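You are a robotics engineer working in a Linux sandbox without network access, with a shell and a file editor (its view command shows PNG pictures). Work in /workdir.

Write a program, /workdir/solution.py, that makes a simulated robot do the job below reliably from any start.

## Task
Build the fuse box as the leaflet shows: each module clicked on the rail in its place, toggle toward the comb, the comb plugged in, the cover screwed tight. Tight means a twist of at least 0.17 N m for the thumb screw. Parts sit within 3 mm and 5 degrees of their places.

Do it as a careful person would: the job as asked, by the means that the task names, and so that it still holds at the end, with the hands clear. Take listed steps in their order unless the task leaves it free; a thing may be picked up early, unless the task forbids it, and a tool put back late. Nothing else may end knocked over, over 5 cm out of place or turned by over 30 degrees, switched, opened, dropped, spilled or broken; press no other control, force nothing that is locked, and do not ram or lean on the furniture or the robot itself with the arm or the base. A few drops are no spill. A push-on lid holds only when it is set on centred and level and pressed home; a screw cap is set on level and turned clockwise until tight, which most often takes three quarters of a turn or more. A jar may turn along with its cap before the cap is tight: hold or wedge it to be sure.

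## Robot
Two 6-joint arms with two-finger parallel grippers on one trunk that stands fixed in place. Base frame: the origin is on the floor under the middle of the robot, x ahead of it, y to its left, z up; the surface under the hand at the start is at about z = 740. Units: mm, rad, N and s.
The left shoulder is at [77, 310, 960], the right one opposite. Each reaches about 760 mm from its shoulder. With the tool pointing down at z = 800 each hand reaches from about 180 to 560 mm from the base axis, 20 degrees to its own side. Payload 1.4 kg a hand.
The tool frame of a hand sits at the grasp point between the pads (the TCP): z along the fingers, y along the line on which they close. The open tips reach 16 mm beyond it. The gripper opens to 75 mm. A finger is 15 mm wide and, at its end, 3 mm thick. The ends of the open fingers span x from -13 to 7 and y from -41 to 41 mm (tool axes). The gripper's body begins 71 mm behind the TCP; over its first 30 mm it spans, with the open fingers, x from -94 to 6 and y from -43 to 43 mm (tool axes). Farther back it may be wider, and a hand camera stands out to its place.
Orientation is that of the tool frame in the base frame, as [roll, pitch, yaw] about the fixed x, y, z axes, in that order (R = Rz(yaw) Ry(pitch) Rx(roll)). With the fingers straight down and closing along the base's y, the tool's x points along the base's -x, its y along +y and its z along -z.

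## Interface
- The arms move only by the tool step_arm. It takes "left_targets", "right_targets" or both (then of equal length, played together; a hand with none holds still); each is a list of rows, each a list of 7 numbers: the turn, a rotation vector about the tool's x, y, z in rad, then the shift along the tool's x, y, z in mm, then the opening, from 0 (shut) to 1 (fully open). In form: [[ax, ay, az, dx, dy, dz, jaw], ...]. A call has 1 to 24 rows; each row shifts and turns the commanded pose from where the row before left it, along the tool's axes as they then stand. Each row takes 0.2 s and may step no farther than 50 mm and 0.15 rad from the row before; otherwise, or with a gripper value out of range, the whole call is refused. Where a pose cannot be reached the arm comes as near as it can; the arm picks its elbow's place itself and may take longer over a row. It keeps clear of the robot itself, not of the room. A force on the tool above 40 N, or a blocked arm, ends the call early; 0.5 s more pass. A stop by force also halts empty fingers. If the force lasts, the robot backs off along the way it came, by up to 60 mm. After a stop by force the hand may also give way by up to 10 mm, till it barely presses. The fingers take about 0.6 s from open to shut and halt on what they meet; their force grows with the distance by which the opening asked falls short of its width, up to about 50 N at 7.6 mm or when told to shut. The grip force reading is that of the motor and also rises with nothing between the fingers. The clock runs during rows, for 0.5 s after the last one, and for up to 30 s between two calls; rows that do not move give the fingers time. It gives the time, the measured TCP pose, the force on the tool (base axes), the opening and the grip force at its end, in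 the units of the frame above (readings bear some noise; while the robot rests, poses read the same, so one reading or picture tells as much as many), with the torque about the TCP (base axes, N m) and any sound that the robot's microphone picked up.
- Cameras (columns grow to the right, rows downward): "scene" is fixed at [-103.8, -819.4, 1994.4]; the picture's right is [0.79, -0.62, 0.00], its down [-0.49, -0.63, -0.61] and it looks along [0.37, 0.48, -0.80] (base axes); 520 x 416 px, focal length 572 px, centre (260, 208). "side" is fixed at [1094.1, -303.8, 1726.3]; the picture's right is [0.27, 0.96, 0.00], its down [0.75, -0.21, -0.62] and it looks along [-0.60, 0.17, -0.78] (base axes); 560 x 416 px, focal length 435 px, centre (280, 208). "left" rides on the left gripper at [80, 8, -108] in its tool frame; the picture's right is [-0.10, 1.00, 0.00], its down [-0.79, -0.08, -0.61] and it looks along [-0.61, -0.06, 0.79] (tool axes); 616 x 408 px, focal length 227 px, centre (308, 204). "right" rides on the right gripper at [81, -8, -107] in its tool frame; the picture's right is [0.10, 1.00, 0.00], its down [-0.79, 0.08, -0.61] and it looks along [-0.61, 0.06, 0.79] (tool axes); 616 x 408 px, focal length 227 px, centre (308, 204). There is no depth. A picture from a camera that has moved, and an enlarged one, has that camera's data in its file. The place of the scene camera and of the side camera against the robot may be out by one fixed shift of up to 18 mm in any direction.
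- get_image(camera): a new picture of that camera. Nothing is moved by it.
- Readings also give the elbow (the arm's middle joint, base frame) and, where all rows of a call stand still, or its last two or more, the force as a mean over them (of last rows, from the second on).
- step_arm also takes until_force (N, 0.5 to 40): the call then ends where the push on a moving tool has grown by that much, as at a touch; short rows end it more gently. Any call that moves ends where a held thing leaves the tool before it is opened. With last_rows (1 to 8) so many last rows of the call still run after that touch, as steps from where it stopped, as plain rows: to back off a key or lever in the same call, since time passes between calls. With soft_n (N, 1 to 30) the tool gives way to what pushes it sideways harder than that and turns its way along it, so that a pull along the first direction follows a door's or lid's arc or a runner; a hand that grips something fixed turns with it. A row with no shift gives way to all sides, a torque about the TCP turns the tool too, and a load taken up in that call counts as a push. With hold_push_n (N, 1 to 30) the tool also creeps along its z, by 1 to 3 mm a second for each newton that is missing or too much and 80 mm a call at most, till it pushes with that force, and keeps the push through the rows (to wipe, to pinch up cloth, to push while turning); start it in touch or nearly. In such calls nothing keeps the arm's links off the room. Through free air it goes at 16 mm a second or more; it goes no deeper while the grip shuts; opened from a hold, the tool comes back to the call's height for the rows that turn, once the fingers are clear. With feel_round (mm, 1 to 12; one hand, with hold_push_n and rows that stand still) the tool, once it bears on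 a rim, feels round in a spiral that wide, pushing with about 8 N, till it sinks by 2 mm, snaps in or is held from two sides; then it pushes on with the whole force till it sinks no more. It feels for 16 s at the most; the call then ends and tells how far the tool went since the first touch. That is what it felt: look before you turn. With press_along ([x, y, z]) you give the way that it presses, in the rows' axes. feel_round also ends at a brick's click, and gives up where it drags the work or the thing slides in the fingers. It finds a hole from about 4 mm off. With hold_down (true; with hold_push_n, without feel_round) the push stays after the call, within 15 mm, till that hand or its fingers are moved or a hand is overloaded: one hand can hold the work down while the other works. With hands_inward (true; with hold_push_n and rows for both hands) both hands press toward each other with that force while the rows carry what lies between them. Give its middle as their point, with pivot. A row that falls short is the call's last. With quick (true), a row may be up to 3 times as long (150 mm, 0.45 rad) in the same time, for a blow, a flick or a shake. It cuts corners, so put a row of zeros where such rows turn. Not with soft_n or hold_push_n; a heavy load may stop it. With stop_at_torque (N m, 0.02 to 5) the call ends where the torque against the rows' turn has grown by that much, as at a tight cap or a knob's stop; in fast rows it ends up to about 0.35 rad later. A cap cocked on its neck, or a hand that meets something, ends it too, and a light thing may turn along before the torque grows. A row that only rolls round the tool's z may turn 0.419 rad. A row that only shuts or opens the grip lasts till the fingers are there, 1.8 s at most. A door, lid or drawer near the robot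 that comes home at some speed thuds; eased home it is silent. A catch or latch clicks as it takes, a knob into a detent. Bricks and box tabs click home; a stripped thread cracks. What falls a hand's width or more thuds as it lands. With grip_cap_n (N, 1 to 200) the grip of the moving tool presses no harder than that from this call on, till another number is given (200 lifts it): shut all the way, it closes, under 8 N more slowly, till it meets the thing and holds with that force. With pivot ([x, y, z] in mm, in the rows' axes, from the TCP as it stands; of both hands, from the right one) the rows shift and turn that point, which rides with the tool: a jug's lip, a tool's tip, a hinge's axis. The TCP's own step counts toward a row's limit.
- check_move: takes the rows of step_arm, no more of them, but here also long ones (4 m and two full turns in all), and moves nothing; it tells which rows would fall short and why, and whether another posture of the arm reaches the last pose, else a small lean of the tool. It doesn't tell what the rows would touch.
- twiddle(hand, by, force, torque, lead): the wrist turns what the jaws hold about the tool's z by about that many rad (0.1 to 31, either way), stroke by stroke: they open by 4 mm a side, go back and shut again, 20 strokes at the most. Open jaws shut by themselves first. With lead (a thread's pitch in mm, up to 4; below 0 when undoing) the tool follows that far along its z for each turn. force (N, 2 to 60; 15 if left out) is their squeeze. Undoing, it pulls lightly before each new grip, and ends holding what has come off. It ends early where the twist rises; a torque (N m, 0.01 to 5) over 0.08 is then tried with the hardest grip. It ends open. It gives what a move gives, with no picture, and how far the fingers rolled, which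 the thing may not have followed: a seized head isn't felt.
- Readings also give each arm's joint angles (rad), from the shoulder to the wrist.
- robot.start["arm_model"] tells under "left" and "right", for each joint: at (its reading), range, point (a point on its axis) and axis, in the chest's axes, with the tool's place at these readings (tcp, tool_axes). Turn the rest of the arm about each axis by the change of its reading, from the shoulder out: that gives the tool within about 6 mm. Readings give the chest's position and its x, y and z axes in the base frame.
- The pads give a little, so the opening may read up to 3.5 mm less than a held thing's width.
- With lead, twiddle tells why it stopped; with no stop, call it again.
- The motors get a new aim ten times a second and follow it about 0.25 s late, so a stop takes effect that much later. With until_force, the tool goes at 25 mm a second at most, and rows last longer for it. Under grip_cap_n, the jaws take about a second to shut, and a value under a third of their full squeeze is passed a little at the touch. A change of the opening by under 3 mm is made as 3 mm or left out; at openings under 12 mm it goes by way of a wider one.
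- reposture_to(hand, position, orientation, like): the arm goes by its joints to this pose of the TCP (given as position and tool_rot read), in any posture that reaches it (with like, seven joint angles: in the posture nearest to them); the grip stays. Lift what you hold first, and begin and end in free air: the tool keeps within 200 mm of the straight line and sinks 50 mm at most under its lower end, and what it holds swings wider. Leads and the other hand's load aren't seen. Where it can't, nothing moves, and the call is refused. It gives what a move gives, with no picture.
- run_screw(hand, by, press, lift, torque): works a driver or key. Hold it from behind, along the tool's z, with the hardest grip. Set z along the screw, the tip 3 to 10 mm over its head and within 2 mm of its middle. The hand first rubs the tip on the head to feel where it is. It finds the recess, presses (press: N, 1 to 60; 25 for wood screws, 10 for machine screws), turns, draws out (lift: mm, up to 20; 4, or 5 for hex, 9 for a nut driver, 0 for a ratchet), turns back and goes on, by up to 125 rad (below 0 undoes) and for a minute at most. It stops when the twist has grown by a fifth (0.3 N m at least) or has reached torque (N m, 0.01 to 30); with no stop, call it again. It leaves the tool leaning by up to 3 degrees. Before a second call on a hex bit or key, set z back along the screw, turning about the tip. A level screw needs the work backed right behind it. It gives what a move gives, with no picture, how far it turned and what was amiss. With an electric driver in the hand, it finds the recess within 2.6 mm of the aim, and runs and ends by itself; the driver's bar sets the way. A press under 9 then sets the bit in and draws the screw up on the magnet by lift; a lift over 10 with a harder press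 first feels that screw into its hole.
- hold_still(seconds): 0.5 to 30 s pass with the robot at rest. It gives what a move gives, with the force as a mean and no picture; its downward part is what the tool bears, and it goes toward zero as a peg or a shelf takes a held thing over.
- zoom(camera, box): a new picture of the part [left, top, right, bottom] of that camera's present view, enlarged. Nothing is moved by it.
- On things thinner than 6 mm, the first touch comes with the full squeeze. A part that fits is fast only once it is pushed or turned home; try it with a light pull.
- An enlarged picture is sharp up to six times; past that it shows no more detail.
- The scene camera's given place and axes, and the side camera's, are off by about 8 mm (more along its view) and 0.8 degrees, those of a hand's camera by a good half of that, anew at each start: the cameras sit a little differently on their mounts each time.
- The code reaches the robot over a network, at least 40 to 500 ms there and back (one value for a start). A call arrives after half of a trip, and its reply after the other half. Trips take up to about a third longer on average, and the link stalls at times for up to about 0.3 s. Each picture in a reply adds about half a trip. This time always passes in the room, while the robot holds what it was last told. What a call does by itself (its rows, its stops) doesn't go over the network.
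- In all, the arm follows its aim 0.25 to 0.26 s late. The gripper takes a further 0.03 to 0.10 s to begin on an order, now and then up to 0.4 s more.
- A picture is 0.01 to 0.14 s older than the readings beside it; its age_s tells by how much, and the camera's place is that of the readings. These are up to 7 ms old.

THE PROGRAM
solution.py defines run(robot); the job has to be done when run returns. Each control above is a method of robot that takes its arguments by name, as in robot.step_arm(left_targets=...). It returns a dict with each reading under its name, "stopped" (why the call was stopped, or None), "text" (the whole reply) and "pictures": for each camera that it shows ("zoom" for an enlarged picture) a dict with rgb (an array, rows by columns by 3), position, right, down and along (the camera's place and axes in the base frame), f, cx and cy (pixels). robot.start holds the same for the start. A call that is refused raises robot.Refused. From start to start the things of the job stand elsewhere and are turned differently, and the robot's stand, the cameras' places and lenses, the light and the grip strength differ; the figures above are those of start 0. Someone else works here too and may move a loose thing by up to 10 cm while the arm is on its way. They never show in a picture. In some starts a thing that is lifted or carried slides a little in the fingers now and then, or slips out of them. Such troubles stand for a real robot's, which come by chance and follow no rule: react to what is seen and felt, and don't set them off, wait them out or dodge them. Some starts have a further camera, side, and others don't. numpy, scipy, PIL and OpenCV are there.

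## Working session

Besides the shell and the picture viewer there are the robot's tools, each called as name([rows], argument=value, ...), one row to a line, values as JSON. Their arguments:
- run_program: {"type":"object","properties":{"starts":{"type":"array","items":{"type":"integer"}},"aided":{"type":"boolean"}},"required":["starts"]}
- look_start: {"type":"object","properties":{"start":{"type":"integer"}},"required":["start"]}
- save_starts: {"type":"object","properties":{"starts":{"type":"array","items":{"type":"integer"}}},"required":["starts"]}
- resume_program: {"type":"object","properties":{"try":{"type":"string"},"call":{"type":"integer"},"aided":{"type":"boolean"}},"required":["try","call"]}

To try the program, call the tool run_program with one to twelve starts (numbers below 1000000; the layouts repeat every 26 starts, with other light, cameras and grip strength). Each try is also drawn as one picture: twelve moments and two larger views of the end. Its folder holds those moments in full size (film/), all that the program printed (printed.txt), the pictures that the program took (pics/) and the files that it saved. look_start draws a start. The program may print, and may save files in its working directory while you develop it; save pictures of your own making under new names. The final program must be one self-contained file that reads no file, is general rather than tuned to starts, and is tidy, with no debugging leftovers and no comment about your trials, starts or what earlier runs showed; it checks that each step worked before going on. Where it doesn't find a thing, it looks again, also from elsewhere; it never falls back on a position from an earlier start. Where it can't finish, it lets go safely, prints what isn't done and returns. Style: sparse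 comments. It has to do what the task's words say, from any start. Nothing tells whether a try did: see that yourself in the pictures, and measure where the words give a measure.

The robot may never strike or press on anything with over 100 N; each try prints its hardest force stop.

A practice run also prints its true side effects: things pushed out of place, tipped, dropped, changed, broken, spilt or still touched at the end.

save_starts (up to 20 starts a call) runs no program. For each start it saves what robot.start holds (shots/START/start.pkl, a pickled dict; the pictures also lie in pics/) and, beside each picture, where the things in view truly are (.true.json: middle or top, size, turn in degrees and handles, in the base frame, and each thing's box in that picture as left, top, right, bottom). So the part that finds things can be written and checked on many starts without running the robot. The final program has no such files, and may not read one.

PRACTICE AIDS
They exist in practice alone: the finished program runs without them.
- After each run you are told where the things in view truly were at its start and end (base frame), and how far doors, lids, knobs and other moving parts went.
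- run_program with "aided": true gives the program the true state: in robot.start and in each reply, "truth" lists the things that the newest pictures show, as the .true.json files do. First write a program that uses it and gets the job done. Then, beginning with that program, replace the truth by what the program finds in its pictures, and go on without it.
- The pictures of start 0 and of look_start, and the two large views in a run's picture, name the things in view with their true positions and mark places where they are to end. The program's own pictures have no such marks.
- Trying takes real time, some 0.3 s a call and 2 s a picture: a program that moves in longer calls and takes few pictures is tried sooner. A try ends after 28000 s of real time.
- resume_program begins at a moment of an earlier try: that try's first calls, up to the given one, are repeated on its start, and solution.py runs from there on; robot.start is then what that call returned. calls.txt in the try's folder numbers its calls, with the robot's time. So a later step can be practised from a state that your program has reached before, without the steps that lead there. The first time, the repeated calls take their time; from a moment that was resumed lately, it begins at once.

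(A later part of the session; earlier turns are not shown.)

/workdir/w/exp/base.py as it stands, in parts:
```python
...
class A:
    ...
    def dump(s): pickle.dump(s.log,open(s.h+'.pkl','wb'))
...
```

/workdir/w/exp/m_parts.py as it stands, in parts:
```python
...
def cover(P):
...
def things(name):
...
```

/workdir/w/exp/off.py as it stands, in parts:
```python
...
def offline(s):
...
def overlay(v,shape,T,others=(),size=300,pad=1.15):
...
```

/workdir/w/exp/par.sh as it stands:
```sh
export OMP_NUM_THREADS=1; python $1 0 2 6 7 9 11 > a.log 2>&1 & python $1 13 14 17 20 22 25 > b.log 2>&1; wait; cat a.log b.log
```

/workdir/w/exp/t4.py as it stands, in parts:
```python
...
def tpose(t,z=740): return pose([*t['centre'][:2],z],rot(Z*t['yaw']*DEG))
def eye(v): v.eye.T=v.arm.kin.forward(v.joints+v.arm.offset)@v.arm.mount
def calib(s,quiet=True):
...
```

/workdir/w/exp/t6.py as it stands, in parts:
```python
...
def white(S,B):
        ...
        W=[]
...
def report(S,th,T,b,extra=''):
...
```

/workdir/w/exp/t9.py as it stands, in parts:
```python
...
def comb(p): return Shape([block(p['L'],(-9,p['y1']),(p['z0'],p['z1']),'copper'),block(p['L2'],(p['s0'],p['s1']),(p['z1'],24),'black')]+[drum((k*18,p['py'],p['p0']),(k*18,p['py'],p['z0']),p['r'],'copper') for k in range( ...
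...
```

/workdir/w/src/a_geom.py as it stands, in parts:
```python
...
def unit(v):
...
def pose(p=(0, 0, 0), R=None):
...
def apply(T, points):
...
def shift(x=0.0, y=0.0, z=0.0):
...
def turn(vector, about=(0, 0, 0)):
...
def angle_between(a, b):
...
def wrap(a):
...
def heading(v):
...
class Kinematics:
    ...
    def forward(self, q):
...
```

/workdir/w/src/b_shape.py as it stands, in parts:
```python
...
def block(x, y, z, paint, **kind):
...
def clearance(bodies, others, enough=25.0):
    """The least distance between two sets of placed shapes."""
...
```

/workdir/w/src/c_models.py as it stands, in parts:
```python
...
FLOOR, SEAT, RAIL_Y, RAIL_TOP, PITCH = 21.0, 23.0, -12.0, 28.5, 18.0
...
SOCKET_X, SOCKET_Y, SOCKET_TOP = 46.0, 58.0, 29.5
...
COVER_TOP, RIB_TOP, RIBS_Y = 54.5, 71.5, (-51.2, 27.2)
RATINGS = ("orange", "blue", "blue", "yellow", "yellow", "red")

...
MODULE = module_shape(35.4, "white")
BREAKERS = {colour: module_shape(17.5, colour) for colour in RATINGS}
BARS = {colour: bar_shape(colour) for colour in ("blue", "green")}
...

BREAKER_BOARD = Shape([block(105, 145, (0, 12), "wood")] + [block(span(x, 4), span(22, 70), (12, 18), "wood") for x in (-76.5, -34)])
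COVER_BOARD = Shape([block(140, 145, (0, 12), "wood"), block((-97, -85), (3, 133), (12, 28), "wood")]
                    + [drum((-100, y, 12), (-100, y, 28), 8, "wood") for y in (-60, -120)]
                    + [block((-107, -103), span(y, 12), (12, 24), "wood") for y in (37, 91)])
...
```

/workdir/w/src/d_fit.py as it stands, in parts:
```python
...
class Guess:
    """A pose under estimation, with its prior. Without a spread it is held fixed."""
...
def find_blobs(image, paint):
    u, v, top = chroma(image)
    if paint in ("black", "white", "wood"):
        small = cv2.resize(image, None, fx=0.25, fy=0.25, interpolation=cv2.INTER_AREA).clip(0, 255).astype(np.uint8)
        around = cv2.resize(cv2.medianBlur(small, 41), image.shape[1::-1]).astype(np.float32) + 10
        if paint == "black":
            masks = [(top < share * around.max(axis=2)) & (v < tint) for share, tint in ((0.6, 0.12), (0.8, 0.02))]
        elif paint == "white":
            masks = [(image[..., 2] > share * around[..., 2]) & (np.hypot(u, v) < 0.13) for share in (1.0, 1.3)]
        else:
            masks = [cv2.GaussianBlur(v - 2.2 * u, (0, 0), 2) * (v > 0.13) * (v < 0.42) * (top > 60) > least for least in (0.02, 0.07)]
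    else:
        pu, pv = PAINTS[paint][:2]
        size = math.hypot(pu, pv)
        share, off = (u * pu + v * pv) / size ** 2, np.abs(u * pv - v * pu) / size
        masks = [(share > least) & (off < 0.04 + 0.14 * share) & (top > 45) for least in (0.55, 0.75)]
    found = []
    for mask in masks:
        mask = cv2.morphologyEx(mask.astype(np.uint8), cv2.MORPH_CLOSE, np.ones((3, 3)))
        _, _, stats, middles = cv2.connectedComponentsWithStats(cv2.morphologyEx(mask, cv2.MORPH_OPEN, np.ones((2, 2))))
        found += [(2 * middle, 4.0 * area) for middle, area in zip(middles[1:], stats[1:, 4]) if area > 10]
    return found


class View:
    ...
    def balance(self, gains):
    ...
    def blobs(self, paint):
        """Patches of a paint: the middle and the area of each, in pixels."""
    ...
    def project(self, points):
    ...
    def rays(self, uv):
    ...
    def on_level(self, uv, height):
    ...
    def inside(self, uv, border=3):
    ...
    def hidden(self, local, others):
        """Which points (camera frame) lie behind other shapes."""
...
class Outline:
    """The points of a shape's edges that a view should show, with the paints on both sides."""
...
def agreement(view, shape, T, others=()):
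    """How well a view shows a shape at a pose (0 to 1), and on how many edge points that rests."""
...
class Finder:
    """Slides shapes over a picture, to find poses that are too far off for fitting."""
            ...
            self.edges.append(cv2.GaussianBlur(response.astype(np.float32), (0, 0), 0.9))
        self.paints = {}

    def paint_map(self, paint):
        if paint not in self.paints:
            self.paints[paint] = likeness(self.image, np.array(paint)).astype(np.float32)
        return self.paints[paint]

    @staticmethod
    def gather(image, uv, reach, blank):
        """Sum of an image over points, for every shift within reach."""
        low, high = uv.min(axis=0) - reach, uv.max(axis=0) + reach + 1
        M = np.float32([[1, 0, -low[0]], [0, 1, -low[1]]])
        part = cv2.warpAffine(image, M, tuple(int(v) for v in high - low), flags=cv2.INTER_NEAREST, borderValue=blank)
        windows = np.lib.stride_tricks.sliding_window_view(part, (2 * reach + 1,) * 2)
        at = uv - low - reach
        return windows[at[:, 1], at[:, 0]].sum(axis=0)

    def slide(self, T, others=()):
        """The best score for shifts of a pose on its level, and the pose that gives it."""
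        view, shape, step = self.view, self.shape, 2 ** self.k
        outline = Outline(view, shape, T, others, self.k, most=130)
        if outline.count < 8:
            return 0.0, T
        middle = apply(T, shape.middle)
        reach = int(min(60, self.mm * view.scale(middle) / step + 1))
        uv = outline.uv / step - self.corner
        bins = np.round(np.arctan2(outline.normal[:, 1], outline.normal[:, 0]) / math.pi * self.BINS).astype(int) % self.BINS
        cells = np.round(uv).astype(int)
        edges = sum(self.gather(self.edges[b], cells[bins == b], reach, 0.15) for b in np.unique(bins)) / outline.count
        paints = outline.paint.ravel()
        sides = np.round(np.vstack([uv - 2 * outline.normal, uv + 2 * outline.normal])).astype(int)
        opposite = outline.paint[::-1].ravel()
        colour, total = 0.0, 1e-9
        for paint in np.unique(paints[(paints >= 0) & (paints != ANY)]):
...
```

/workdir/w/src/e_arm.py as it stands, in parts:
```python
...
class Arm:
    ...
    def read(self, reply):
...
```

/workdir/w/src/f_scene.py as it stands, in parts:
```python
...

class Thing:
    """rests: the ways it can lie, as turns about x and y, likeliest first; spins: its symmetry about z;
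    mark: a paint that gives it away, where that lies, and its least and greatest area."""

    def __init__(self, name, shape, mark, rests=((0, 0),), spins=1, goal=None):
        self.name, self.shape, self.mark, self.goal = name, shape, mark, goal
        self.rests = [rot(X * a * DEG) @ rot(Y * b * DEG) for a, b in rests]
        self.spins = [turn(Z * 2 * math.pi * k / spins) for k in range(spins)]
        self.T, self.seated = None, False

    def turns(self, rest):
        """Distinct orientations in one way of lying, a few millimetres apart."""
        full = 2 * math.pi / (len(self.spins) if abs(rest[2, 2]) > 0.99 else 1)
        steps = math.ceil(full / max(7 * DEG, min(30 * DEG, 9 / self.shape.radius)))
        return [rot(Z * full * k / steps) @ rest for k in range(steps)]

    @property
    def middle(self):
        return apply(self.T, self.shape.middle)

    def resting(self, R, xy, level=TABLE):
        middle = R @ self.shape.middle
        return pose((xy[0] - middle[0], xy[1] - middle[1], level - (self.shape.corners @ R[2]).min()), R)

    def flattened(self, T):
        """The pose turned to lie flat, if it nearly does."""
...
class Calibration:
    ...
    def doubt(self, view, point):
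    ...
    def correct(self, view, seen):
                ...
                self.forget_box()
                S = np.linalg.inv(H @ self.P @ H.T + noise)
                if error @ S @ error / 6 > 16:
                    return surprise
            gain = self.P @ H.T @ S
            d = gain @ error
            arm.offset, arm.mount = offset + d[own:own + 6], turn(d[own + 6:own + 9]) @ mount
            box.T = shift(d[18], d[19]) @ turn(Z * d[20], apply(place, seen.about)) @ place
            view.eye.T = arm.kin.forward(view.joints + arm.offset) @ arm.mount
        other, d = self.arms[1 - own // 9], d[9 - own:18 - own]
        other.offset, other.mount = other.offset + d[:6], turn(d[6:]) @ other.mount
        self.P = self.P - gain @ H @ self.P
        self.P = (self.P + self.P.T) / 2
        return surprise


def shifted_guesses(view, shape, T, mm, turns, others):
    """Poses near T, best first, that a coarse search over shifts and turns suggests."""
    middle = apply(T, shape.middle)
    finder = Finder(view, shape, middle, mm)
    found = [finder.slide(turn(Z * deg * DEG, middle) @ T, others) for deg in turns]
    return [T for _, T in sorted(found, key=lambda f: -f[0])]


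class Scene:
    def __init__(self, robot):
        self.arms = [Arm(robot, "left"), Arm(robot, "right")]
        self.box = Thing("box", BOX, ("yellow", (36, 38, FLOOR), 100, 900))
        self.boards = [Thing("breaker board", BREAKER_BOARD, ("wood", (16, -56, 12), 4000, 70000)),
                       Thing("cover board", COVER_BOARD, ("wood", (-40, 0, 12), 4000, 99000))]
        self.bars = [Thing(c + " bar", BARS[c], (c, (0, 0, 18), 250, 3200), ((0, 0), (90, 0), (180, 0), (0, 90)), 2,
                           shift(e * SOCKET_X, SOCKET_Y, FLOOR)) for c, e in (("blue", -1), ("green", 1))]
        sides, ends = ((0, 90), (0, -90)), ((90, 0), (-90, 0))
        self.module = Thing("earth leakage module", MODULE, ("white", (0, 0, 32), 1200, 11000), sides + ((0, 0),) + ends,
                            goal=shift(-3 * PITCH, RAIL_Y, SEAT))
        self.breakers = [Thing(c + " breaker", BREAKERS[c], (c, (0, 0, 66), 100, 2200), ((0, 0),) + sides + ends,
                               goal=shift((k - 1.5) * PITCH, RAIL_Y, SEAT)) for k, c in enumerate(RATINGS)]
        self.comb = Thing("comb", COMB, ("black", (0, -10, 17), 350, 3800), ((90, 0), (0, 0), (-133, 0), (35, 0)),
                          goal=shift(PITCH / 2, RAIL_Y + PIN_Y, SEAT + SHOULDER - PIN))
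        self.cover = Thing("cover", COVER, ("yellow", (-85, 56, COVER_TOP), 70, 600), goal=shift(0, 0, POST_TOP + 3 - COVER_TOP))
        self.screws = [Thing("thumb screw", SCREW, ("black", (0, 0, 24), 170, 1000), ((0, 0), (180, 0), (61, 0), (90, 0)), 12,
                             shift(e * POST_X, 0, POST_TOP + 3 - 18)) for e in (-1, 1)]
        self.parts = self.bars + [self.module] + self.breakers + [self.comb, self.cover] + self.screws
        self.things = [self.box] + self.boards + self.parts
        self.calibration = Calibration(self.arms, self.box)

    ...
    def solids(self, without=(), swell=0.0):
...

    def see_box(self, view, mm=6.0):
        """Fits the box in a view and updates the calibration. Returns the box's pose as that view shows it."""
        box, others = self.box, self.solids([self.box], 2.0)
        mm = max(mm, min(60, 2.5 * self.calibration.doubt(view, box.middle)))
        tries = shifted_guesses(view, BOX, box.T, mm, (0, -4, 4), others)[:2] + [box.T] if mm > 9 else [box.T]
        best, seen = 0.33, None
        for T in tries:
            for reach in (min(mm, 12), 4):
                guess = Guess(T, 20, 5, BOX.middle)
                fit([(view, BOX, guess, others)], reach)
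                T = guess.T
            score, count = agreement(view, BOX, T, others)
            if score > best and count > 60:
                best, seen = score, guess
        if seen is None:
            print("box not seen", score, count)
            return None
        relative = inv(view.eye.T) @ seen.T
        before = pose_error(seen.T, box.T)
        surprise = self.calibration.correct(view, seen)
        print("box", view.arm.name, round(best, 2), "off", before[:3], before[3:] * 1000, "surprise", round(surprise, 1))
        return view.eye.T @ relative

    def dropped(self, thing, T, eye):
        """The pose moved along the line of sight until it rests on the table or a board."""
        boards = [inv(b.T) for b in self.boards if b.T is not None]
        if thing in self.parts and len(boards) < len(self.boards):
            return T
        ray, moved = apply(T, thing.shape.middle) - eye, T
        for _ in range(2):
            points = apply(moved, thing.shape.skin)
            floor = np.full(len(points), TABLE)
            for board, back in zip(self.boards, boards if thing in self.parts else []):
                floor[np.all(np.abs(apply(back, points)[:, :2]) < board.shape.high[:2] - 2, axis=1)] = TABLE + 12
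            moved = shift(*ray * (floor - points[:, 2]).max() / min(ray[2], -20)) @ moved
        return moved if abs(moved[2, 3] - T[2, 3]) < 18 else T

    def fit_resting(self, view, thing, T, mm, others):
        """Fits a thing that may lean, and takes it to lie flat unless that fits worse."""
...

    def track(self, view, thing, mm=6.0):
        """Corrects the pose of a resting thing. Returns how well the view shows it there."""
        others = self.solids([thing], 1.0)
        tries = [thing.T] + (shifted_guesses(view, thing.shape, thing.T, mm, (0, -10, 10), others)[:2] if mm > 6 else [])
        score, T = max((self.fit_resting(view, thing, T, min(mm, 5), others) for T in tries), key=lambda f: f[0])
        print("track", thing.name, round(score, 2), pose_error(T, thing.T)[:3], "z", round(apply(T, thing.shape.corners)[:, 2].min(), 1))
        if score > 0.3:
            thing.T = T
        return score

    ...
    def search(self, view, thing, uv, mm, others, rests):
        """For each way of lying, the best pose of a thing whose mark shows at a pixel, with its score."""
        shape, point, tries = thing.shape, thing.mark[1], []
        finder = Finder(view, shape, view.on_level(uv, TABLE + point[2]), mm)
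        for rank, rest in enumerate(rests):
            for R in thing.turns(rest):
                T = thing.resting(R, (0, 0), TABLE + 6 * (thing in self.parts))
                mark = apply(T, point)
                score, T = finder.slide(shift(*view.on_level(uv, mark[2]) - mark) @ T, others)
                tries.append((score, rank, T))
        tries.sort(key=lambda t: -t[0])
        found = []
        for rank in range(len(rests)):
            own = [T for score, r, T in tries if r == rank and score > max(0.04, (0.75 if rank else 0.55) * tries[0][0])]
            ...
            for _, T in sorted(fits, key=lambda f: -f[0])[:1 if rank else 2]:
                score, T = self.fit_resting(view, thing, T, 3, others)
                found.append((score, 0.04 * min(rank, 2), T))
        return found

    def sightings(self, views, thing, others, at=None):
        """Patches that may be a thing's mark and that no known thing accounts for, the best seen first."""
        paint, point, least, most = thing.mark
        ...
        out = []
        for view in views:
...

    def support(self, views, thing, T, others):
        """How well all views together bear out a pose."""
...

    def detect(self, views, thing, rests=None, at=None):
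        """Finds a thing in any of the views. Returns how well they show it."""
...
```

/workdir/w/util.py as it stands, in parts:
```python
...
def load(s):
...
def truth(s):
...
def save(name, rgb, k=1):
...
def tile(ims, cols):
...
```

```bash
cd /workdir/w/exp; cat > t11.py <<'EOF'
from t6 import *
for s in [int(x) for x in sys.argv[1:]] or STARTS:
    S,V,B,T,b=calib(s);white(S,B);t0=time.time()
    for v in V+B: v.balance(v.arm.gains)
    for t,P in zip(S.things,pickle.load(open(f'det{s}.pkl','rb'))): 
        if t is S.cover or t in S.breakers: t.T=P
    th=S.boards[1];tb=[t for t in T if t['name']=='cover board'];res=[];others=S.solids([th],1.)
    W=tpose(b)@inv(S.box.T);C=[]
    at=np.array([*S.cover.middle[:2]+[0,80],752])
    for view in V:
        if not view.inside(view.project(at),-100): continue
        F=Finder(view,th.shape,at,50);c=[]
        for dx,dy,a in itertools.product((-40,40),(-40,40),range(-16,17,4)):
            c.append(F.slide(th.resting(rot(Z*a*DEG)@S.box.T[:3,:3],at[:2]+[dx,dy]),others))
        for sc,P in sorted(c,key=lambda f:-f[0])[:4]:
            for mm in(14,5): sc,P=S.fit_resting(view,th,P,mm,others)
            C.append((sc,P))
    C=sorted([(S.support(V,th,P,others),sc,P) for sc,P in sorted(C,key=lambda f:-f[0])[:8]],key=lambda f:-f[0])
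    for sup,sc,P in C[:4]:
        P=W@P;res.append(f'{sc:.2f}/{sup:.2f}@'+(f'{np.linalg.norm(P[:2,3]-tb[0]["centre"][:2]):.0f},{wrap(heading(P[:3,0])-tb[0]["yaw"]*DEG)/DEG:.0f}' if tb else str(P[:2,3])))
    print(s,*res,round(time.time()-t0),'true',tb and round(S.support(V,th,inv(W)@tpose(tb[0]),others),2),flush=True)
EOF
bash par.sh t11.py
```

```text
0 0.51/0.42@8,1 0.47/0.42@7,1 0.51/0.42@8,1 0.51/0.42@8,1 2 true 0.41
2 0.54/0.40@4,0 0.54/0.40@4,0 0.54/0.40@4,0 0.46/0.40@3,0 2 true 0.4
6 0.55/0.46@[ 546. -460.] 0.55/0.46@[ 546. -460.] 0.55/0.46@[ 546. -460.] 0.55/0.46@[ 546. -460.] 2 true []
7 0.50/0.36@2,0 0.51/0.36@2,0 0.51/0.36@2,0 0.51/0.35@2,0 2 true 0.35
9 0.61/0.46@[ 541. -466.] 0.61/0.46@[ 541. -466.] 0.61/0.46@[ 541. -466.] 0.61/0.46@[ 541. -466.] 2 true []
11 0.58/0.44@4,0 0.58/0.44@4,0 0.58/0.44@4,0 0.55/0.44@1,0 2 true 0.44
13 0.54/0.40@4,-1 0.52/0.40@5,-1 0.54/0.40@4,-1 0.54/0.40@4,-1 2 true 0.4
14 0.56/0.43@5,-0 0.49/0.43@4,0 0.56/0.43@5,-0 0.56/0.43@5,-0 2 true 0.42
17 0.49/0.43@[ 592. -467.] 0.49/0.43@[ 592. -467.] 0.49/0.43@[ 592. -467.] 0.57/0.43@[ 590. -465.] 2 true []
20 0.30/0.23@44,1 0.30/0.23@39,1 0.30/0.23@39,1 0.18/0.23@62,1 2 true 0.41
22 0.41/0.44@[ 566. -441.] 0.42/0.44@[ 567. -441.] 0.42/0.44@[ 568. -442.] 0.56/0.44@[ 570. -441.] 2 true []
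25 0.55/0.45@3,0 0.55/0.45@2,0 0.59/0.45@2,0 0.47/0.45@2,-0 3 true 0.45
```

```bash
cd /workdir/w/exp; python -c "
from off import *
S,V,B,T=offline(0);k=S.arms[0].kin;print(k.points,k.tcp,k.wrist,k.upper,k.fore,k.bend)
import collections
for n in ['neutral bar','earth bar','busbar comb','earth leakage module','thumb screw','fuse box cover','rail breaker']:
    print(n,sorted(collections.Counter((t['tilt'],t['centre'][2]) for s in range(26) for t in truth(s) if t['name']==n).items()))
print(truth(0)[0])
"
```

```text
[[  59.9  300.2  919. ]
 [  80.   300.2  959.9]
 [  79.9  300.2 1223.9]
 [ 325.   300.2 1283.9]
 [ 364.4  300.2 1209.9]
 [ 324.9  300.2 1174.6]] [ 280.9  300.2 1043.5] [ 324.9  300.2 1209.9] 263.9657595615935 252.32477054122995 1.330756012397273
neutral bar [((0, 754.0), 18), ((0, 766.0), 2), ((15, 761.0), 1), ((17, 763.0), 1), ((18, 762.0), 1), ((90, 746.0), 3)]
earth bar [((0, 754.0), 17), ((0, 766.0), 2), ((11, 760.0), 1), ((16, 763.0), 1), ((17, 764.0), 1), ((90, 746.0), 4)]
busbar comb [((0, 766.0), 3), ((88, 756.0), 1), ((89, 756.0), 1), ((90, 749.0), 20), ((133, 747.0), 1)]
earth leakage module [((78, 765.0), 1), ((81, 766.0), 2), ((90, 758.0), 19), ((90, 770.0), 1), ((95, 764.0), 1), ((102, 764.0), 1), ((102, 765.0), 1)]
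thumb screw [((0, 755.0), 35), ((0, 767.0), 14), ((90, 764.0), 1), ((180, 755.0), 2)]
fuse box cover [((0, 788.0), 17), ((3, 785.0), 1), ((4, 785.0), 3), ((4, 786.0), 2), ((4, 787.0), 1), ((5, 785.0), 1), ((6, 785.0), 1)]
rail breaker [((0, 792.0), 156)]
{'name': 'breaker board', 'centre': [508.0, 289.0, 749.0], 'size': [210.0, 290.0, 18.0], 'yaw': -97.0, 'tilt': 0, 'foot_top_z': [740.0, 758.0], 'box': [181, 167, 305, 274]}
```

View /workdir/start0/pics/000_scene.png

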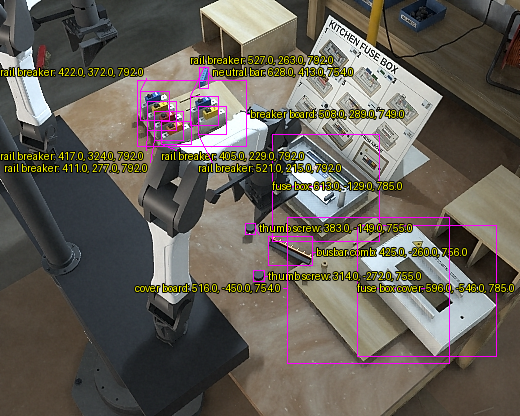

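```bash
cd /workdir/w/src; python - <<'EOF'
import re
s=open('f_scene.py').read()
a=s.index('class Thing:');b=s.index('    def turns(self, rest):')
s=s[:a]+'''class Thing:
    """mark: a paint that gives it away, where that lies, and its least and greatest area;
    rests: the ways it can lie, as turns about x and y, likeliest first; spins: its symmetry about z;
    twin: the axis of a half turn after which it looks much the same; goal: its place in the box."""

    def __init__(self, name, shape, mark=None, rests=((0, 0),), spins=1, twin=None, goal=None):
        self.name, self.shape, self.mark, self.goal = name, shape, mark, goal
        self.rests = [rot(X * a * DEG) @ rot(Y * b * DEG) for a, b in rests]
        self.spins = [turn(Z * 2 * math.pi * k / spins) for k in range(spins)]
        self.twin = None if twin is None else turn(twin * math.pi, shape.middle)
        self.T, self.seated = None, False

'''+s[b:]
a=s.index('        self.boards = [Thing("breaker board"');b=s.index('        self.comb = Thing(')
s=s[:a]+'''        self.boards = [Thing("breaker board", BREAKER_BOARD), Thing("cover board", COVER_BOARD)]
        self.bars = [Thing(c + " bar", BARS[c], (c, (0, 0, 18), 250, 3200), ((0, 0), (90, 0), (180, 0), (0, 90)), 2, X,
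                           shift(e * SOCKET_X, SOCKET_Y, FLOOR)) for c, e in (("blue", -1), ("green", 1))]
        sides, ends = ((0, 90), (0, -90)), ((90, 0), (-90, 0))
        self.module = Thing("earth leakage module", MODULE, ("white", (0, 0, 32), 1200, 11000), sides + ((0, 0),) + ends,
                            twin=Z, goal=shift(-3 * PITCH, RAIL_Y, SEAT))
        self.breakers = [Thing(c + " breaker", BREAKERS[c], (c, (0, 0, 66), 100, 2200), ((0, 0),) + sides + ends,
                               twin=Z, goal=shift((k - 1.5) * PITCH, RAIL_Y, SEAT)) for k, c in enumerate(RATINGS)]
'''+s[b:]
s=s.replace('''((0, 0), (180, 0), (61, 0), (90, 0)), 12,
                             shift(e''','''((0, 0), (180, 0), (61, 0), (90, 0)), 12,
                             goal=shift(e''')
s=s.replace('''        boards = [inv(b.T) for b in self.boards if b.T is not None]
        if thing in self.parts and len(boards) < len(self.boards):
            return T
        ray, moved = apply(T, thing.shape.middle) - eye, T
        for _ in range(2):
            points = apply(moved, thing.shape.skin)
            floor = np.full(len(points), TABLE)
            for board, back in zip(self.boards, boards if thing in self.parts else []):
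                floor[np.all(np.abs(apply(back, points)[:, :2]) < board.shape.high[:2] - 2, axis=1)] = TABLE + 12
            moved = shift(*ray * (floor - points[:, 2]).max() / min(ray[2], -20)) @ moved
''','''        ray, moved = apply(T, thing.shape.middle) - eye, T
        for _ in range(2):
            points = apply(moved, thing.shape.skin)
            floor = self.ground(points) if thing in self.parts else TABLE
            moved = shift(*ray * (floor - points[:, 2]).max() / min(ray[2], -20)) @ moved
''')
s=s.replace('''    def dropped(self, thing, T, eye):''','''    def ground(self, points):
        """The height of the table or the board under each point."""
        floor = np.full(len(points), TABLE)
        for board in self.boards:
            if board.T is not None:
                floor[np.all(np.abs(apply(inv(board.T), points)[:, :2]) < board.shape.high[:2] - 2, axis=1)] = TABLE + BOARD
        return floor

    def dropped(self, thing, T, eye):''')
a=s.index('    def sightings(');b=s.index('    def support(')
s=s[:a]+'''    def sightings(self, views, thing, others):
        """Patches that may be a thing's mark and that no known thing accounts for, the best seen first."""
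        paint, point, least, most = thing.mark
        known = [(s, T, 3.0) for s, T, _ in others if s not in (BREAKER_BOARD, COVER_BOARD)]
        out = []
        for view in views:
            for uv, area in view.blobs(paint):
                p = view.on_level(uv, TABLE + 6 + point[2])
                scale, ray = view.scale(p), unit(p - view.eye.T[:3, 3])
                if not (150 < p[0] < 800 and abs(p[1]) < 740 and least < area / scale ** 2 < most):
                    continue
                if view.inside(uv) and not view.hidden(1.5 * apply(inv(view.eye.T), [p]), known)[0]:
                    rim = view.project(p + min(thing.shape.radius, 110) * np.array([X, -X, Y, -Y, 0.5 * Z, 0 * Z]))
                    shown = view.inside(rim) & ~view.hidden(view.rays(rim) * 400, [])
                    out.append((min(scale, 2.4) * ray[2] ** 2 * shown.mean() ** 2, view, uv, p))
        return sorted(out, key=lambda s: -s[0])

'''+s[b:]
a=s.index('    def detect(')
s=s[:a]+'''    def detect(self, views, thing, rests=None):
        """Finds a part in any of the views. Returns how well they show it."""
        others, best, tried = self.solids([thing], 1.0), (0.0, None), []
        for _, view, uv, p in self.sightings(views, thing, others)[:16]:
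            near = [v for v, q in tried if np.linalg.norm(p - q) < 32]
            if view in near or len(near) > 2:
                continue
            tried.append((view, p))
            found = self.search(view, thing, uv, 16, others, rests or thing.rests)
            top = max((score for score, _, _ in found), default=0)
            for score, penalty, T in found:
                if score > max(0.28, top - 0.1) and clearance([(thing.shape, shift(z=4) @ T)], others) > -5:
                    best = max(best, (self.support(views, thing, T, others) - penalty, T), key=lambda f: f[0])
            if best[0] > 0.42:
                break
        if best[0] > 0.2:
            thing.T = best[1]
        print("detect", thing.name, round(best[0], 2), len(tried))
        return best[0]

    def detect_box(self, views):
        best = (0.3, None)
        for _, view, uv, _ in sorted(self.sightings(views, self.box, []), key=lambda s: abs(s[3][1])):
            best = max([best] + [(f[0], f[2]) for f in self.search(view, self.box, uv, 30, [], self.box.rests)], key=lambda f: f[0])
            if best[0] > 0.45:
                break
        if best[1] is not None:
            self.box.T = pose((*best[1][:2, 3], TABLE), rot(Z * heading(best[1][:3, 0])))
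        print("detect box", round(best[0], 2))

    def detect_board(self, views, board, near):
        """Finds a board that lies near a place, about square with the box."""
        others, near, found = self.solids([board], 1.0), np.array([*near[:2], TABLE + BOARD]), []
        for view in views:
            if view.inside(view.project(near), -100):
                finder = Finder(view, board.shape, near, 50)
                tries = [finder.slide(board.resting(rot(Z * deg * DEG) @ self.box.T[:3, :3], near[:2] + (x, y)), others)
                         for x, y, deg in itertools.product((-80, 0, 80), (-80, 0, 80), range(-20, 21, 5))]
                for _, T in sorted(tries, key=lambda f: -f[0])[:4]:
                    found.append(self.fit_resting(view, board, self.fit_resting(view, board, T, 14, others)[1], 5, others))
        found = [(self.support(views, board, T, others), T) for _, T in sorted(found, key=lambda f: -f[0])[:6]]
        score, T = max(found, key=lambda f: f[0], default=(0, None))
        if score > 0.15:
            board.T = pose((*T[:2, 3], TABLE), rot(Z * heading(T[:3, 0])))
        print("detect", board.name, round(score, 2))

    def refine(self, views, thing):
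        """Fits a known part anew in the view that shows it best."""
        others = self.solids([thing], 1.0)
        self.track(max(views, key=lambda v: Outline(v, thing.shape, thing.T, others, most=2000).count), thing)

    def balance(self, views):
        """Takes the colour cast out of each camera, by the white floor of the box."""
        floor = apply(self.box.T, list(itertools.product(range(-95, 96, 5), (-60, -50, -40, 15, 22), [FLOOR])))
        for arm in self.arms:
            own, colours = [v for v in views if v.arm is arm], [np.zeros((0, 3))]
            for view in own:
                uv = view.project(floor)
                uv = uv[view.inside(uv) & ~view.hidden(apply(inv(view.eye.T), floor), [])].astype(int)
                colours.append(view.rgb[uv[:, 1], uv[:, 0]])
            colours = np.vstack(colours)
            colours = colours[colours.max(axis=1) < 240]
            if len(colours) > 40:
                white = np.median(colours, axis=0)
                arm.gains = np.array([0.96, 1.005, 1.035]) * white.mean() / white
            for view in own:
                view.balance(arm.gains)

    def calibrate(self, views):
        for view in views:
            view.arm.aim_view(view)
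            if view.inside(view.project(self.box.middle), -50):
                self.see_box(view, 15)
        for view in views:
            view.arm.aim_view(view)

    def detect_all(self, views):
        """Looks for everything that is not yet known."""
        tall = [t for t in [self.cover] + self.breakers if t.T is None]
        for thing in tall:
            self.detect(views, thing, thing.rests[:1])
        for board, on_it in zip(self.boards, (self.breakers, [self.cover])):
            middles = [t.middle for t in on_it if t.T is not None]
            if board.T is None and middles:
                self.detect_board(views, board, np.mean(middles, axis=0) + 50 * (Y if len(on_it) == 1 else X))
        for thing in tall:
            if thing.T is not None:
                self.refine(views, thing)
        for thing in self.parts:
            if thing.T is None:
                self.detect(views, thing, thing.rests[:2] if thing in self.bars else None)
'''
open('f_scene.py','w').write(s)
s=open('e_arm.py').read()
s=s.replace('''    @property
    def q(self):''','''    def aim_view(self, view):
        """Brings an earlier view up to the present calibration."""
        view.eye.T = self.kin.forward(view.joints + self.offset) @ self.mount

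    @property
    def q(self):''')
open('e_arm.py','w').write(s)
s=open('f_scene.py').read()
s=s.replace("view.eye.T = arm.kin.forward(view.joints + arm.offset) @ arm.mount","arm.aim_view(view)")
open('f_scene.py','w').write(s)
s=open('d_fit.py').read()
s=s.replace('if paint in ("black", "white", "wood"):','if paint in ("black", "white"):').replace('''        elif paint == "white":
            masks = [(image[..., 2] > share * around[..., 2]) & (np.hypot(u, v) < 0.13) for share in (1.0, 1.3)]
        else:
            masks = [cv2.GaussianBlur(v - 2.2 * u, (0, 0), 2) * (v > 0.13) * (v < 0.42) * (top > 60) > least for least in (0.02, 0.07)]
''','''        else:
            masks = [(image[..., 2] > share * around[..., 2]) & (np.hypot(u, v) < 0.13) for share in (1.0, 1.3)]
''')
open('d_fit.py','w').write(s)
s=open('c_models.py').read()
s=s.replace('RATINGS = (','BOARD = 12.0\nRATINGS = (').replace('block(105, 145, (0, 12), "wood")','block(105, 145, (0, BOARD), "wood")').replace('block(140, 145, (0, 12), "wood")','block(140, 145, (0, BOARD), "wood")')
open('c_models.py','w').write(s)
EOF
cd ../exp; cat > t12.py <<'EOF'
from t6 import *
for s in [int(x) for x in sys.argv[1:]] or STARTS:
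    S,V,B,T=offline(s);b=[t for t in T if t['name']=='fuse box'][0];t0=time.time();log=io.StringIO()
    with contextlib.redirect_stdout(log):
        S.detect_box(V);t1=time.time();S.calibrate(B+V);S.balance(B+V);S.detect_all(V)
    sc=[l.split()[-2] if 'bo' not in l else l.split()[-1] for l in log.getvalue().splitlines() if l.startswith('detect')]
    print(s,*[x[2:] for x in sc],'t',round(t1-t0),round(time.time()-t0),'|',' | '.join(o for o in [report(S,th,T,b) for th in S.things[1:]] if o),flush=True)
    pickle.dump([t.T for t in S.things],open(f'det{s}.pkl','wb'))
EOF
bash par.sh t12.py
```

```text
0 58 47 46 42 37 45 41 44 44 42 61 47 51 42 43 34 t 2 27 | 
2 45 59 41 44 47 4 4 44 43 4 63 5 62 43 43 42 t 1 20 | 
6 63 53 39 44 39 41 38 35 45 46 45 47 51 44 42 39 t 3 28 | green bar [-3.  4. -5.] tilt 1/0 dyaw -0 
7 59 55 48 42 52 5 49 53 48 36 54 56 64 35 45 45 t 2 18 | 
9 59 47 34 44 45 37 35 43 43 45 55 41 45 53 41 31 t 2 26 | 
11 51 52 46 44 46 41 41 47 5 44 51 62 62 47 43 4 t 1 18 | 
13 58 5 42 51 37 47 47 47 45 4 59 53 55 36 42 33 t 2 26 | thumb screw [-4. -3.  7.] tilt 2/0 dyaw 0 
14 58 48 46 43 36 44 38 5 46 43 25 5 58 4 43 4 t 1 21 | blue bar [-5. -2.  3.] tilt 12/18 dyaw 8 
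17 53 54 49 5 52 48 53 49 46 43 61 2 63 45 44 35 t 1 16 | green bar [-17.   1.   1.] tilt 1/16 dyaw 1 
Traceback (most recent call last):
  File "/workdir/w/exp/t12.py", line 5, in <module>
    S.detect_box(V);t1=time.time();S.calibrate(B+V);S.balance(B+V);S.detect_all(V)
                                   ~~~~~~~~~~~^^^^^
  File "/workdir/w/src/f_scene.py", line 334, in calibrate
    if view.inside(view.project(self.box.middle), -50):
                                ^^^^^^^^^^^^^^^
  File "/workdir/w/src/f_scene.py", line 25, in middle
    return apply(self.T, self.shape.middle)
  File "/workdir/w/src/a_geom.py", line 43, in apply
    return np.asarray(points, float) @ T[:3, :3].T + T[:3, 3]
                                       ~^^^^^^^^
TypeError: 'NoneType' object is not subscriptable
```

```bash
cd /workdir/w/src; python - <<'EOF'
s=open('f_scene.py').read()
s=s.replace('''    def track(self, view, thing, mm=6.0):''','''    def fit_leaning(self, view, thing, T, others):
        """Fits a part closely; where it shows poorly, also tries whether it leans on an edge."""
        found = [self.fit_resting(view, thing, T, 3, others)]
        if found[0][0] < 0.55 and thing in self.parts:
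            for axis in T[:3, :3].T[np.abs(T[2, :3]) < 0.7]:
                for deg in (-13, 13):
                    score, leaning = self.fit_resting(view, thing, turn(axis * deg * DEG, apply(T, thing.shape.middle)) @ T, 5, others)
                    found.append((score - 0.04, leaning))
        return max(found, key=lambda f: f[0])

    def track(self, view, thing, mm=6.0):''')
s=s.replace('''                score, T = self.fit_resting(view, thing, T, 3, others)
                found.append((score, 0.04 * min(rank, 2), T))''','''                score, T = self.fit_resting(view, thing, T, 3, others)
                if 0.2 < score < 0.45:
                    score, T = self.fit_leaning(view, thing, T, others)
                found.append((score, 0.04 * min(rank, 2), T))''')
s=s.replace('''key=lambda f: f[0])
        print("track"''','''key=lambda f: f[0])
        score, T = self.fit_leaning(view, thing, T, others)
        print("track"''')
open('f_scene.py','w').write(s)
EOF
cd ../exp; cat > t13.py <<'EOF'
from t6 import *
S,V,B,T=offline(20);b=[t for t in T if t['name']=='fuse box'][0];P=tpose(b);print(b)
L=[]
for v in V:
    m=apply(P,(36,38,21));uv=v.project(m)
    if v.inside(uv): print(uv,v.scale(m),[(u,a/v.scale(m)**2) for u,a in v.blobs('yellow') if np.linalg.norm(u-uv)<80]);L.append(overlay(v,BOX,P,size=400)[1])
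save('a.png',tile(L,4))
EOF
python t13.py
```

```text
{'name': 'fuse box', 'centre': [609.0, -74.0, 785.0], 'size': [300.0, 210.0, 89.0], 'yaw': -92.0, 'tilt': 0, 'foot_top_z': [740.0, 829.0], 'box': [0, 235, 153, 307]}
[393. 698.] 1.4330167596791417 [(array([409., 664.]), np.float64(264.90878475523516)), (array([400., 662.]), np.float64(29.217880671533287))]
[276.  12.] 1.7025641242675185 []
[817. 713.] 1.089105850305528 []
[1134.  737.] 1.3106321709506648 [(array([1160.,  730.]), np.float64(86.15888447667113)), (array([1136.,  734.]), np.float64(100.13059547288807))]
[1204.  269.] 1.4112669969724878 []
[897. 542.] 1.331349936174226 []
```

View /workdir/w/a.png

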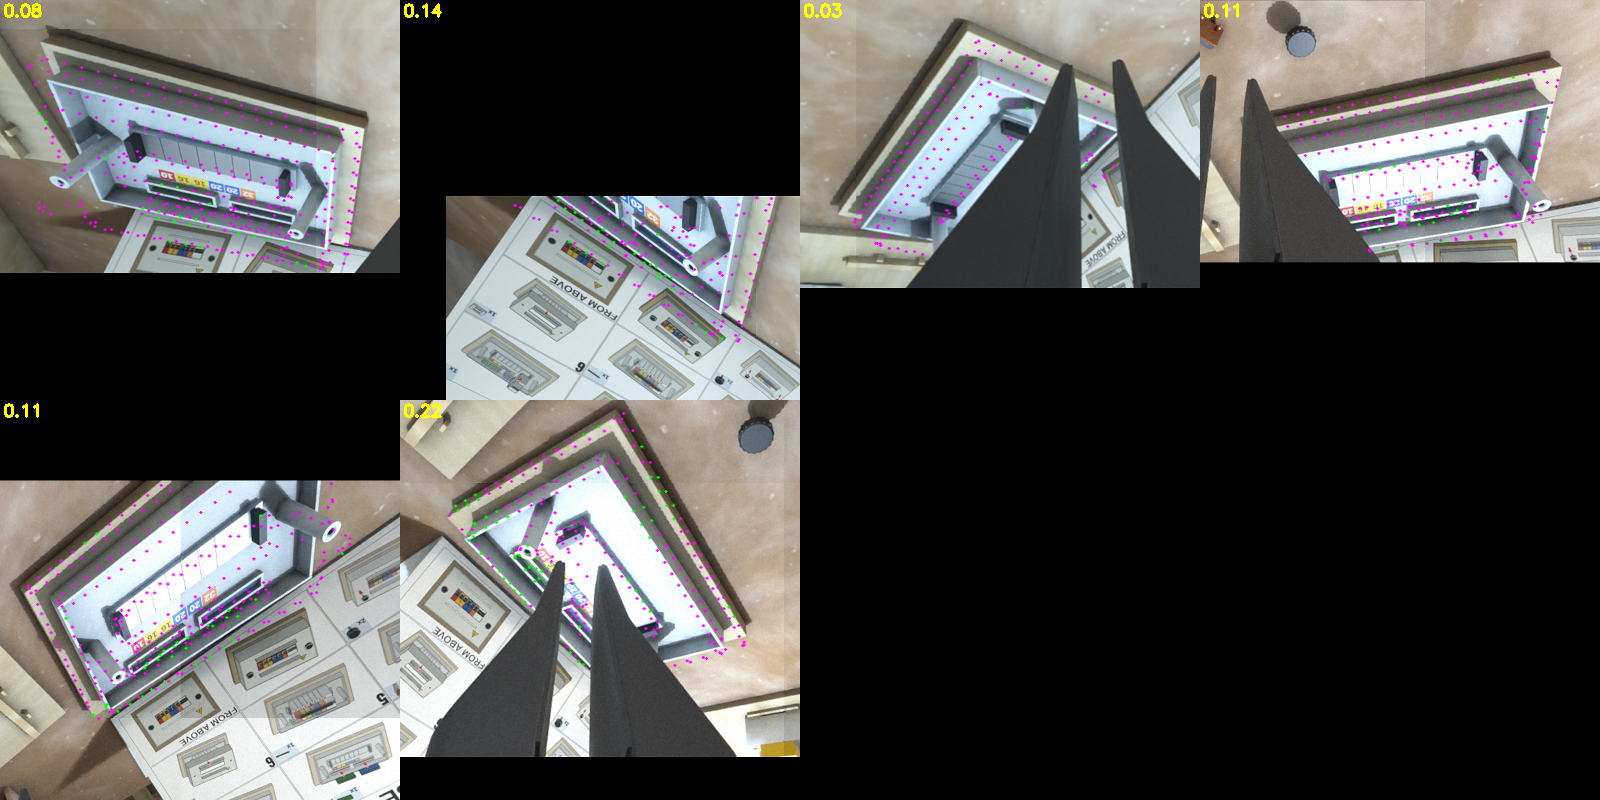

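```bash
cd /workdir/w/src; python - <<'EOF'
s=open('f_scene.py').read()
a=s.index('    def detect_box(');b=s.index('    def refine(')
s=s[:a]+'''    def sweep(self, views, thing, near, facing, others):
        """The likeliest poses, view by view, of a large thing that stands on the table near a place."""
        near = np.array([*near[:2], TABLE + BOARD])
        for view in views:
            if view.inside(view.project(near), -100):
                finder = Finder(view, thing.shape, near, 50)
                tries = [finder.slide(thing.resting(rot(Z * (facing + deg * DEG)), near[:2] + (x, y)), others)
                         for x, y, deg in itertools.product((-80, 0, 80), (-80, 0, 80), range(-20, 21, 5))]
                for _, T in sorted(tries, key=lambda f: -f[0])[:4]:
                    yield view, T

    def detect_box(self, views):
        best = 0.35
        for near in itertools.product((620, 400), (0, -200, 200)):
            for view, T in self.sweep(views, self.box, near, -math.pi / 2, []):
                score, guess = self.fit_box(view, T, 14, [])
                if score > best:
                    best, self.box.T = score, levelled(guess.T)
            if self.box.T is not None:
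                break
        print("detect box", round(best, 2))

    def detect_board(self, views, board, near):
        others = self.solids([board], 1.0)
        found = [self.fit_resting(view, board, self.fit_resting(view, board, T, 14, others)[1], 5, others)
                 for view, T in self.sweep(views, board, near, heading(self.box.T[:3, 0]), others)]
        found = [(self.support(views, board, T, others), T) for _, T in sorted(found, key=lambda f: -f[0])[:6]]
        score, T = max(found, key=lambda f: f[0], default=(0, None))
        if score > 0.15:
            board.T = levelled(T)
        print("detect", board.name, round(score, 2))

'''+s[b:]
a=s.index('    def see_box(');b=s.index('        relative = inv(view.eye.T) @ seen.T\n        before')
s=s[:a]+'''    @staticmethod
    def fit_box(view, T, mm, others):
        for reach in (mm, 4):
            guess = Guess(T, 20, 5, BOX.middle)
            fit([(view, BOX, guess, others)], reach)
            T = guess.T
        score, count = agreement(view, BOX, T, others)
        return score * (count > 60), guess

    def see_box(self, view, mm=6.0):
        """Fits the box in a view and updates the calibration. Returns the box's pose as that view shows it."""
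        box, others = self.box, self.solids([self.box], 2.0)
        mm = max(mm, min(60, 2.5 * self.calibration.doubt(view, box.middle)))
        tries = shifted_guesses(view, BOX, box.T, mm, (0, -4, 4), others)[:2] + [box.T] if mm > 9 else [box.T]
        best, seen = max((self.fit_box(view, T, min(mm, 12), others) for T in tries), key=lambda f: f[0])
        if best < 0.33:
            print("box not seen", best)
            return None
'''+s[b:]
s=s.replace('Thing("box", BOX, ("yellow", (36, 38, FLOOR), 100, 900))','Thing("box", BOX)')
s=s.replace('''def shifted_guesses(''','''def levelled(T):
    return pose((*T[:2, 3], TABLE), rot(Z * heading(T[:3, 0])))


def shifted_guesses(''')
open('f_scene.py','w').write(s)
EOF
cd ../exp; bash par.sh t12.py
```

```text
0 62 47 46 42 37 44 41 44 44 42 61 47 5 42 43 34 t 3 27 | 
2 64 59 41 43 47 4 4 44 43 4 63 5 62 42 43 42 t 3 26 | 
6 64 53 39 44 39 41 38 35 45 46 45 47 51 43 41 39 t 3 37 | green bar [-3.  4. -5.] tilt 1/0 dyaw -0 
7 61 55 48 52 42 5 49 52 48 36 54 56 64 39 45 45 t 3 25 | comb [-479.  648.   -8.] tilt 13/0 dyaw 95 
9 65 45 34 44 45 37 35 43 43 46 55 41 45 53 41 31 t 4 36 | thumb screw [-12.  -3.  -0.] tilt 6/0 dyaw 0 
11 69 51 46 46 44 41 41 47 5 41 51 62 61 47 43 4 t 3 23 | 
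13 63 5 42 51 36 47 45 47 45 4 59 53 55 36 39 32 t 3 29 | 
14 61 48 46 43 38 44 38 5 46 43 51 5 58 4 42 4 t 3 27 | 
17 65 54 49 5 52 48 53 49 46 43 6 5 63 45 44 35 t 3 22 | 
20 58 53 41 41 33 38 38 45 43 42 44 52 62 4 46 4 t 3 36 | green bar [-6.  4. -6.] tilt 11/11 dyaw 0 
22 66 59 47 48 42 45 46 43 5 44 67 55 55 4 42 4 t 3 28 | 
25 67 6 44 43 32 4 39 47 48 45 5 53 63 43 42 28 t 4 31 | red breaker [0. 1. 9.] tilt 11/0 dyaw -0 
```

```bash
cd /workdir/w/exp; cat > t13.py <<'EOF'
from t6 import *
S,V,B,T,b=calib(7);white(S,B)
for v in V: v.balance(v.arm.gains)
D=pickle.load(open('det7.pkl','rb'))
for t,P in zip(S.things,D): t.T=P
L=[];P=S.comb.T;print(S.comb.middle)
for v in V:
    if v.inside(v.project(S.comb.middle)): L+=overlay(v,COMB,P,size=260,pad=1.6)
S.comb.T=None
t=[t for t in T if 'comb' in t['name']][0];print(t)
for q,view,uv,p in S.sightings(V,S.comb,S.solids([],1.))[:16]:
    if np.linalg.norm(p[:2]-t['centre'][:2])<70:
        for sc,pen,P in S.search(view,S.comb,uv,16,S.solids([],1.),S.comb.rests):
            print(round(q,2),p,round(sc,2),round(S.support(V,S.comb,P,S.solids([],1.)),2),round(angle_between(P[:3,2],Z)/DEG))
            if sc>.33 and len(L)<12: L+=overlay(view,COMB,P,size=260)
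save('a.png',tile(L,6))
EOF
python t13.py
```

```text
[145. 321. 758.]
{'name': 'busbar comb', 'centre': [621.0, -329.0, 766.0], 'size': [122.0, 18.0, 24.0], 'yaw': -6.0, 'tilt': 0, 'foot_top_z': [754.0, 778.0], 'box': [0, 263, 18, 285]}
1.14 [ 631. -329.  763.] 0.17 0.15 95
1.14 [ 631. -329.  763.] 0.03 0.04 90
1.14 [ 631. -329.  763.] 0.46 0.38 2
1.14 [ 631. -329.  763.] 0.07 0.06 35
0.7 [ 629. -333.  763.] 0.23 0.14 94
0.7 [ 629. -333.  763.] 0.25 0.16 96
0.7 [ 629. -333.  763.] 0.12 0.06 133
0.7 [ 629. -333.  763.] 0.05 0.04 35
0.08 [ 674. -343.  763.] 0.13 0.06 90
0.08 [ 674. -343.  763.] 0.11 0.03 90
0.08 [ 674. -343.  763.] 0.03 0.02 133
0.08 [ 678. -345.  763.] 0.12 0.06 90
0.08 [ 678. -345.  763.] 0.11 0.03 90
0.08 [ 678. -345.  763.] 0.03 0.04 133
0.05 [ 613. -334.  763.] 0.42 0.16 90
0.05 [ 613. -334.  763.] 0.42 0.15 90
```

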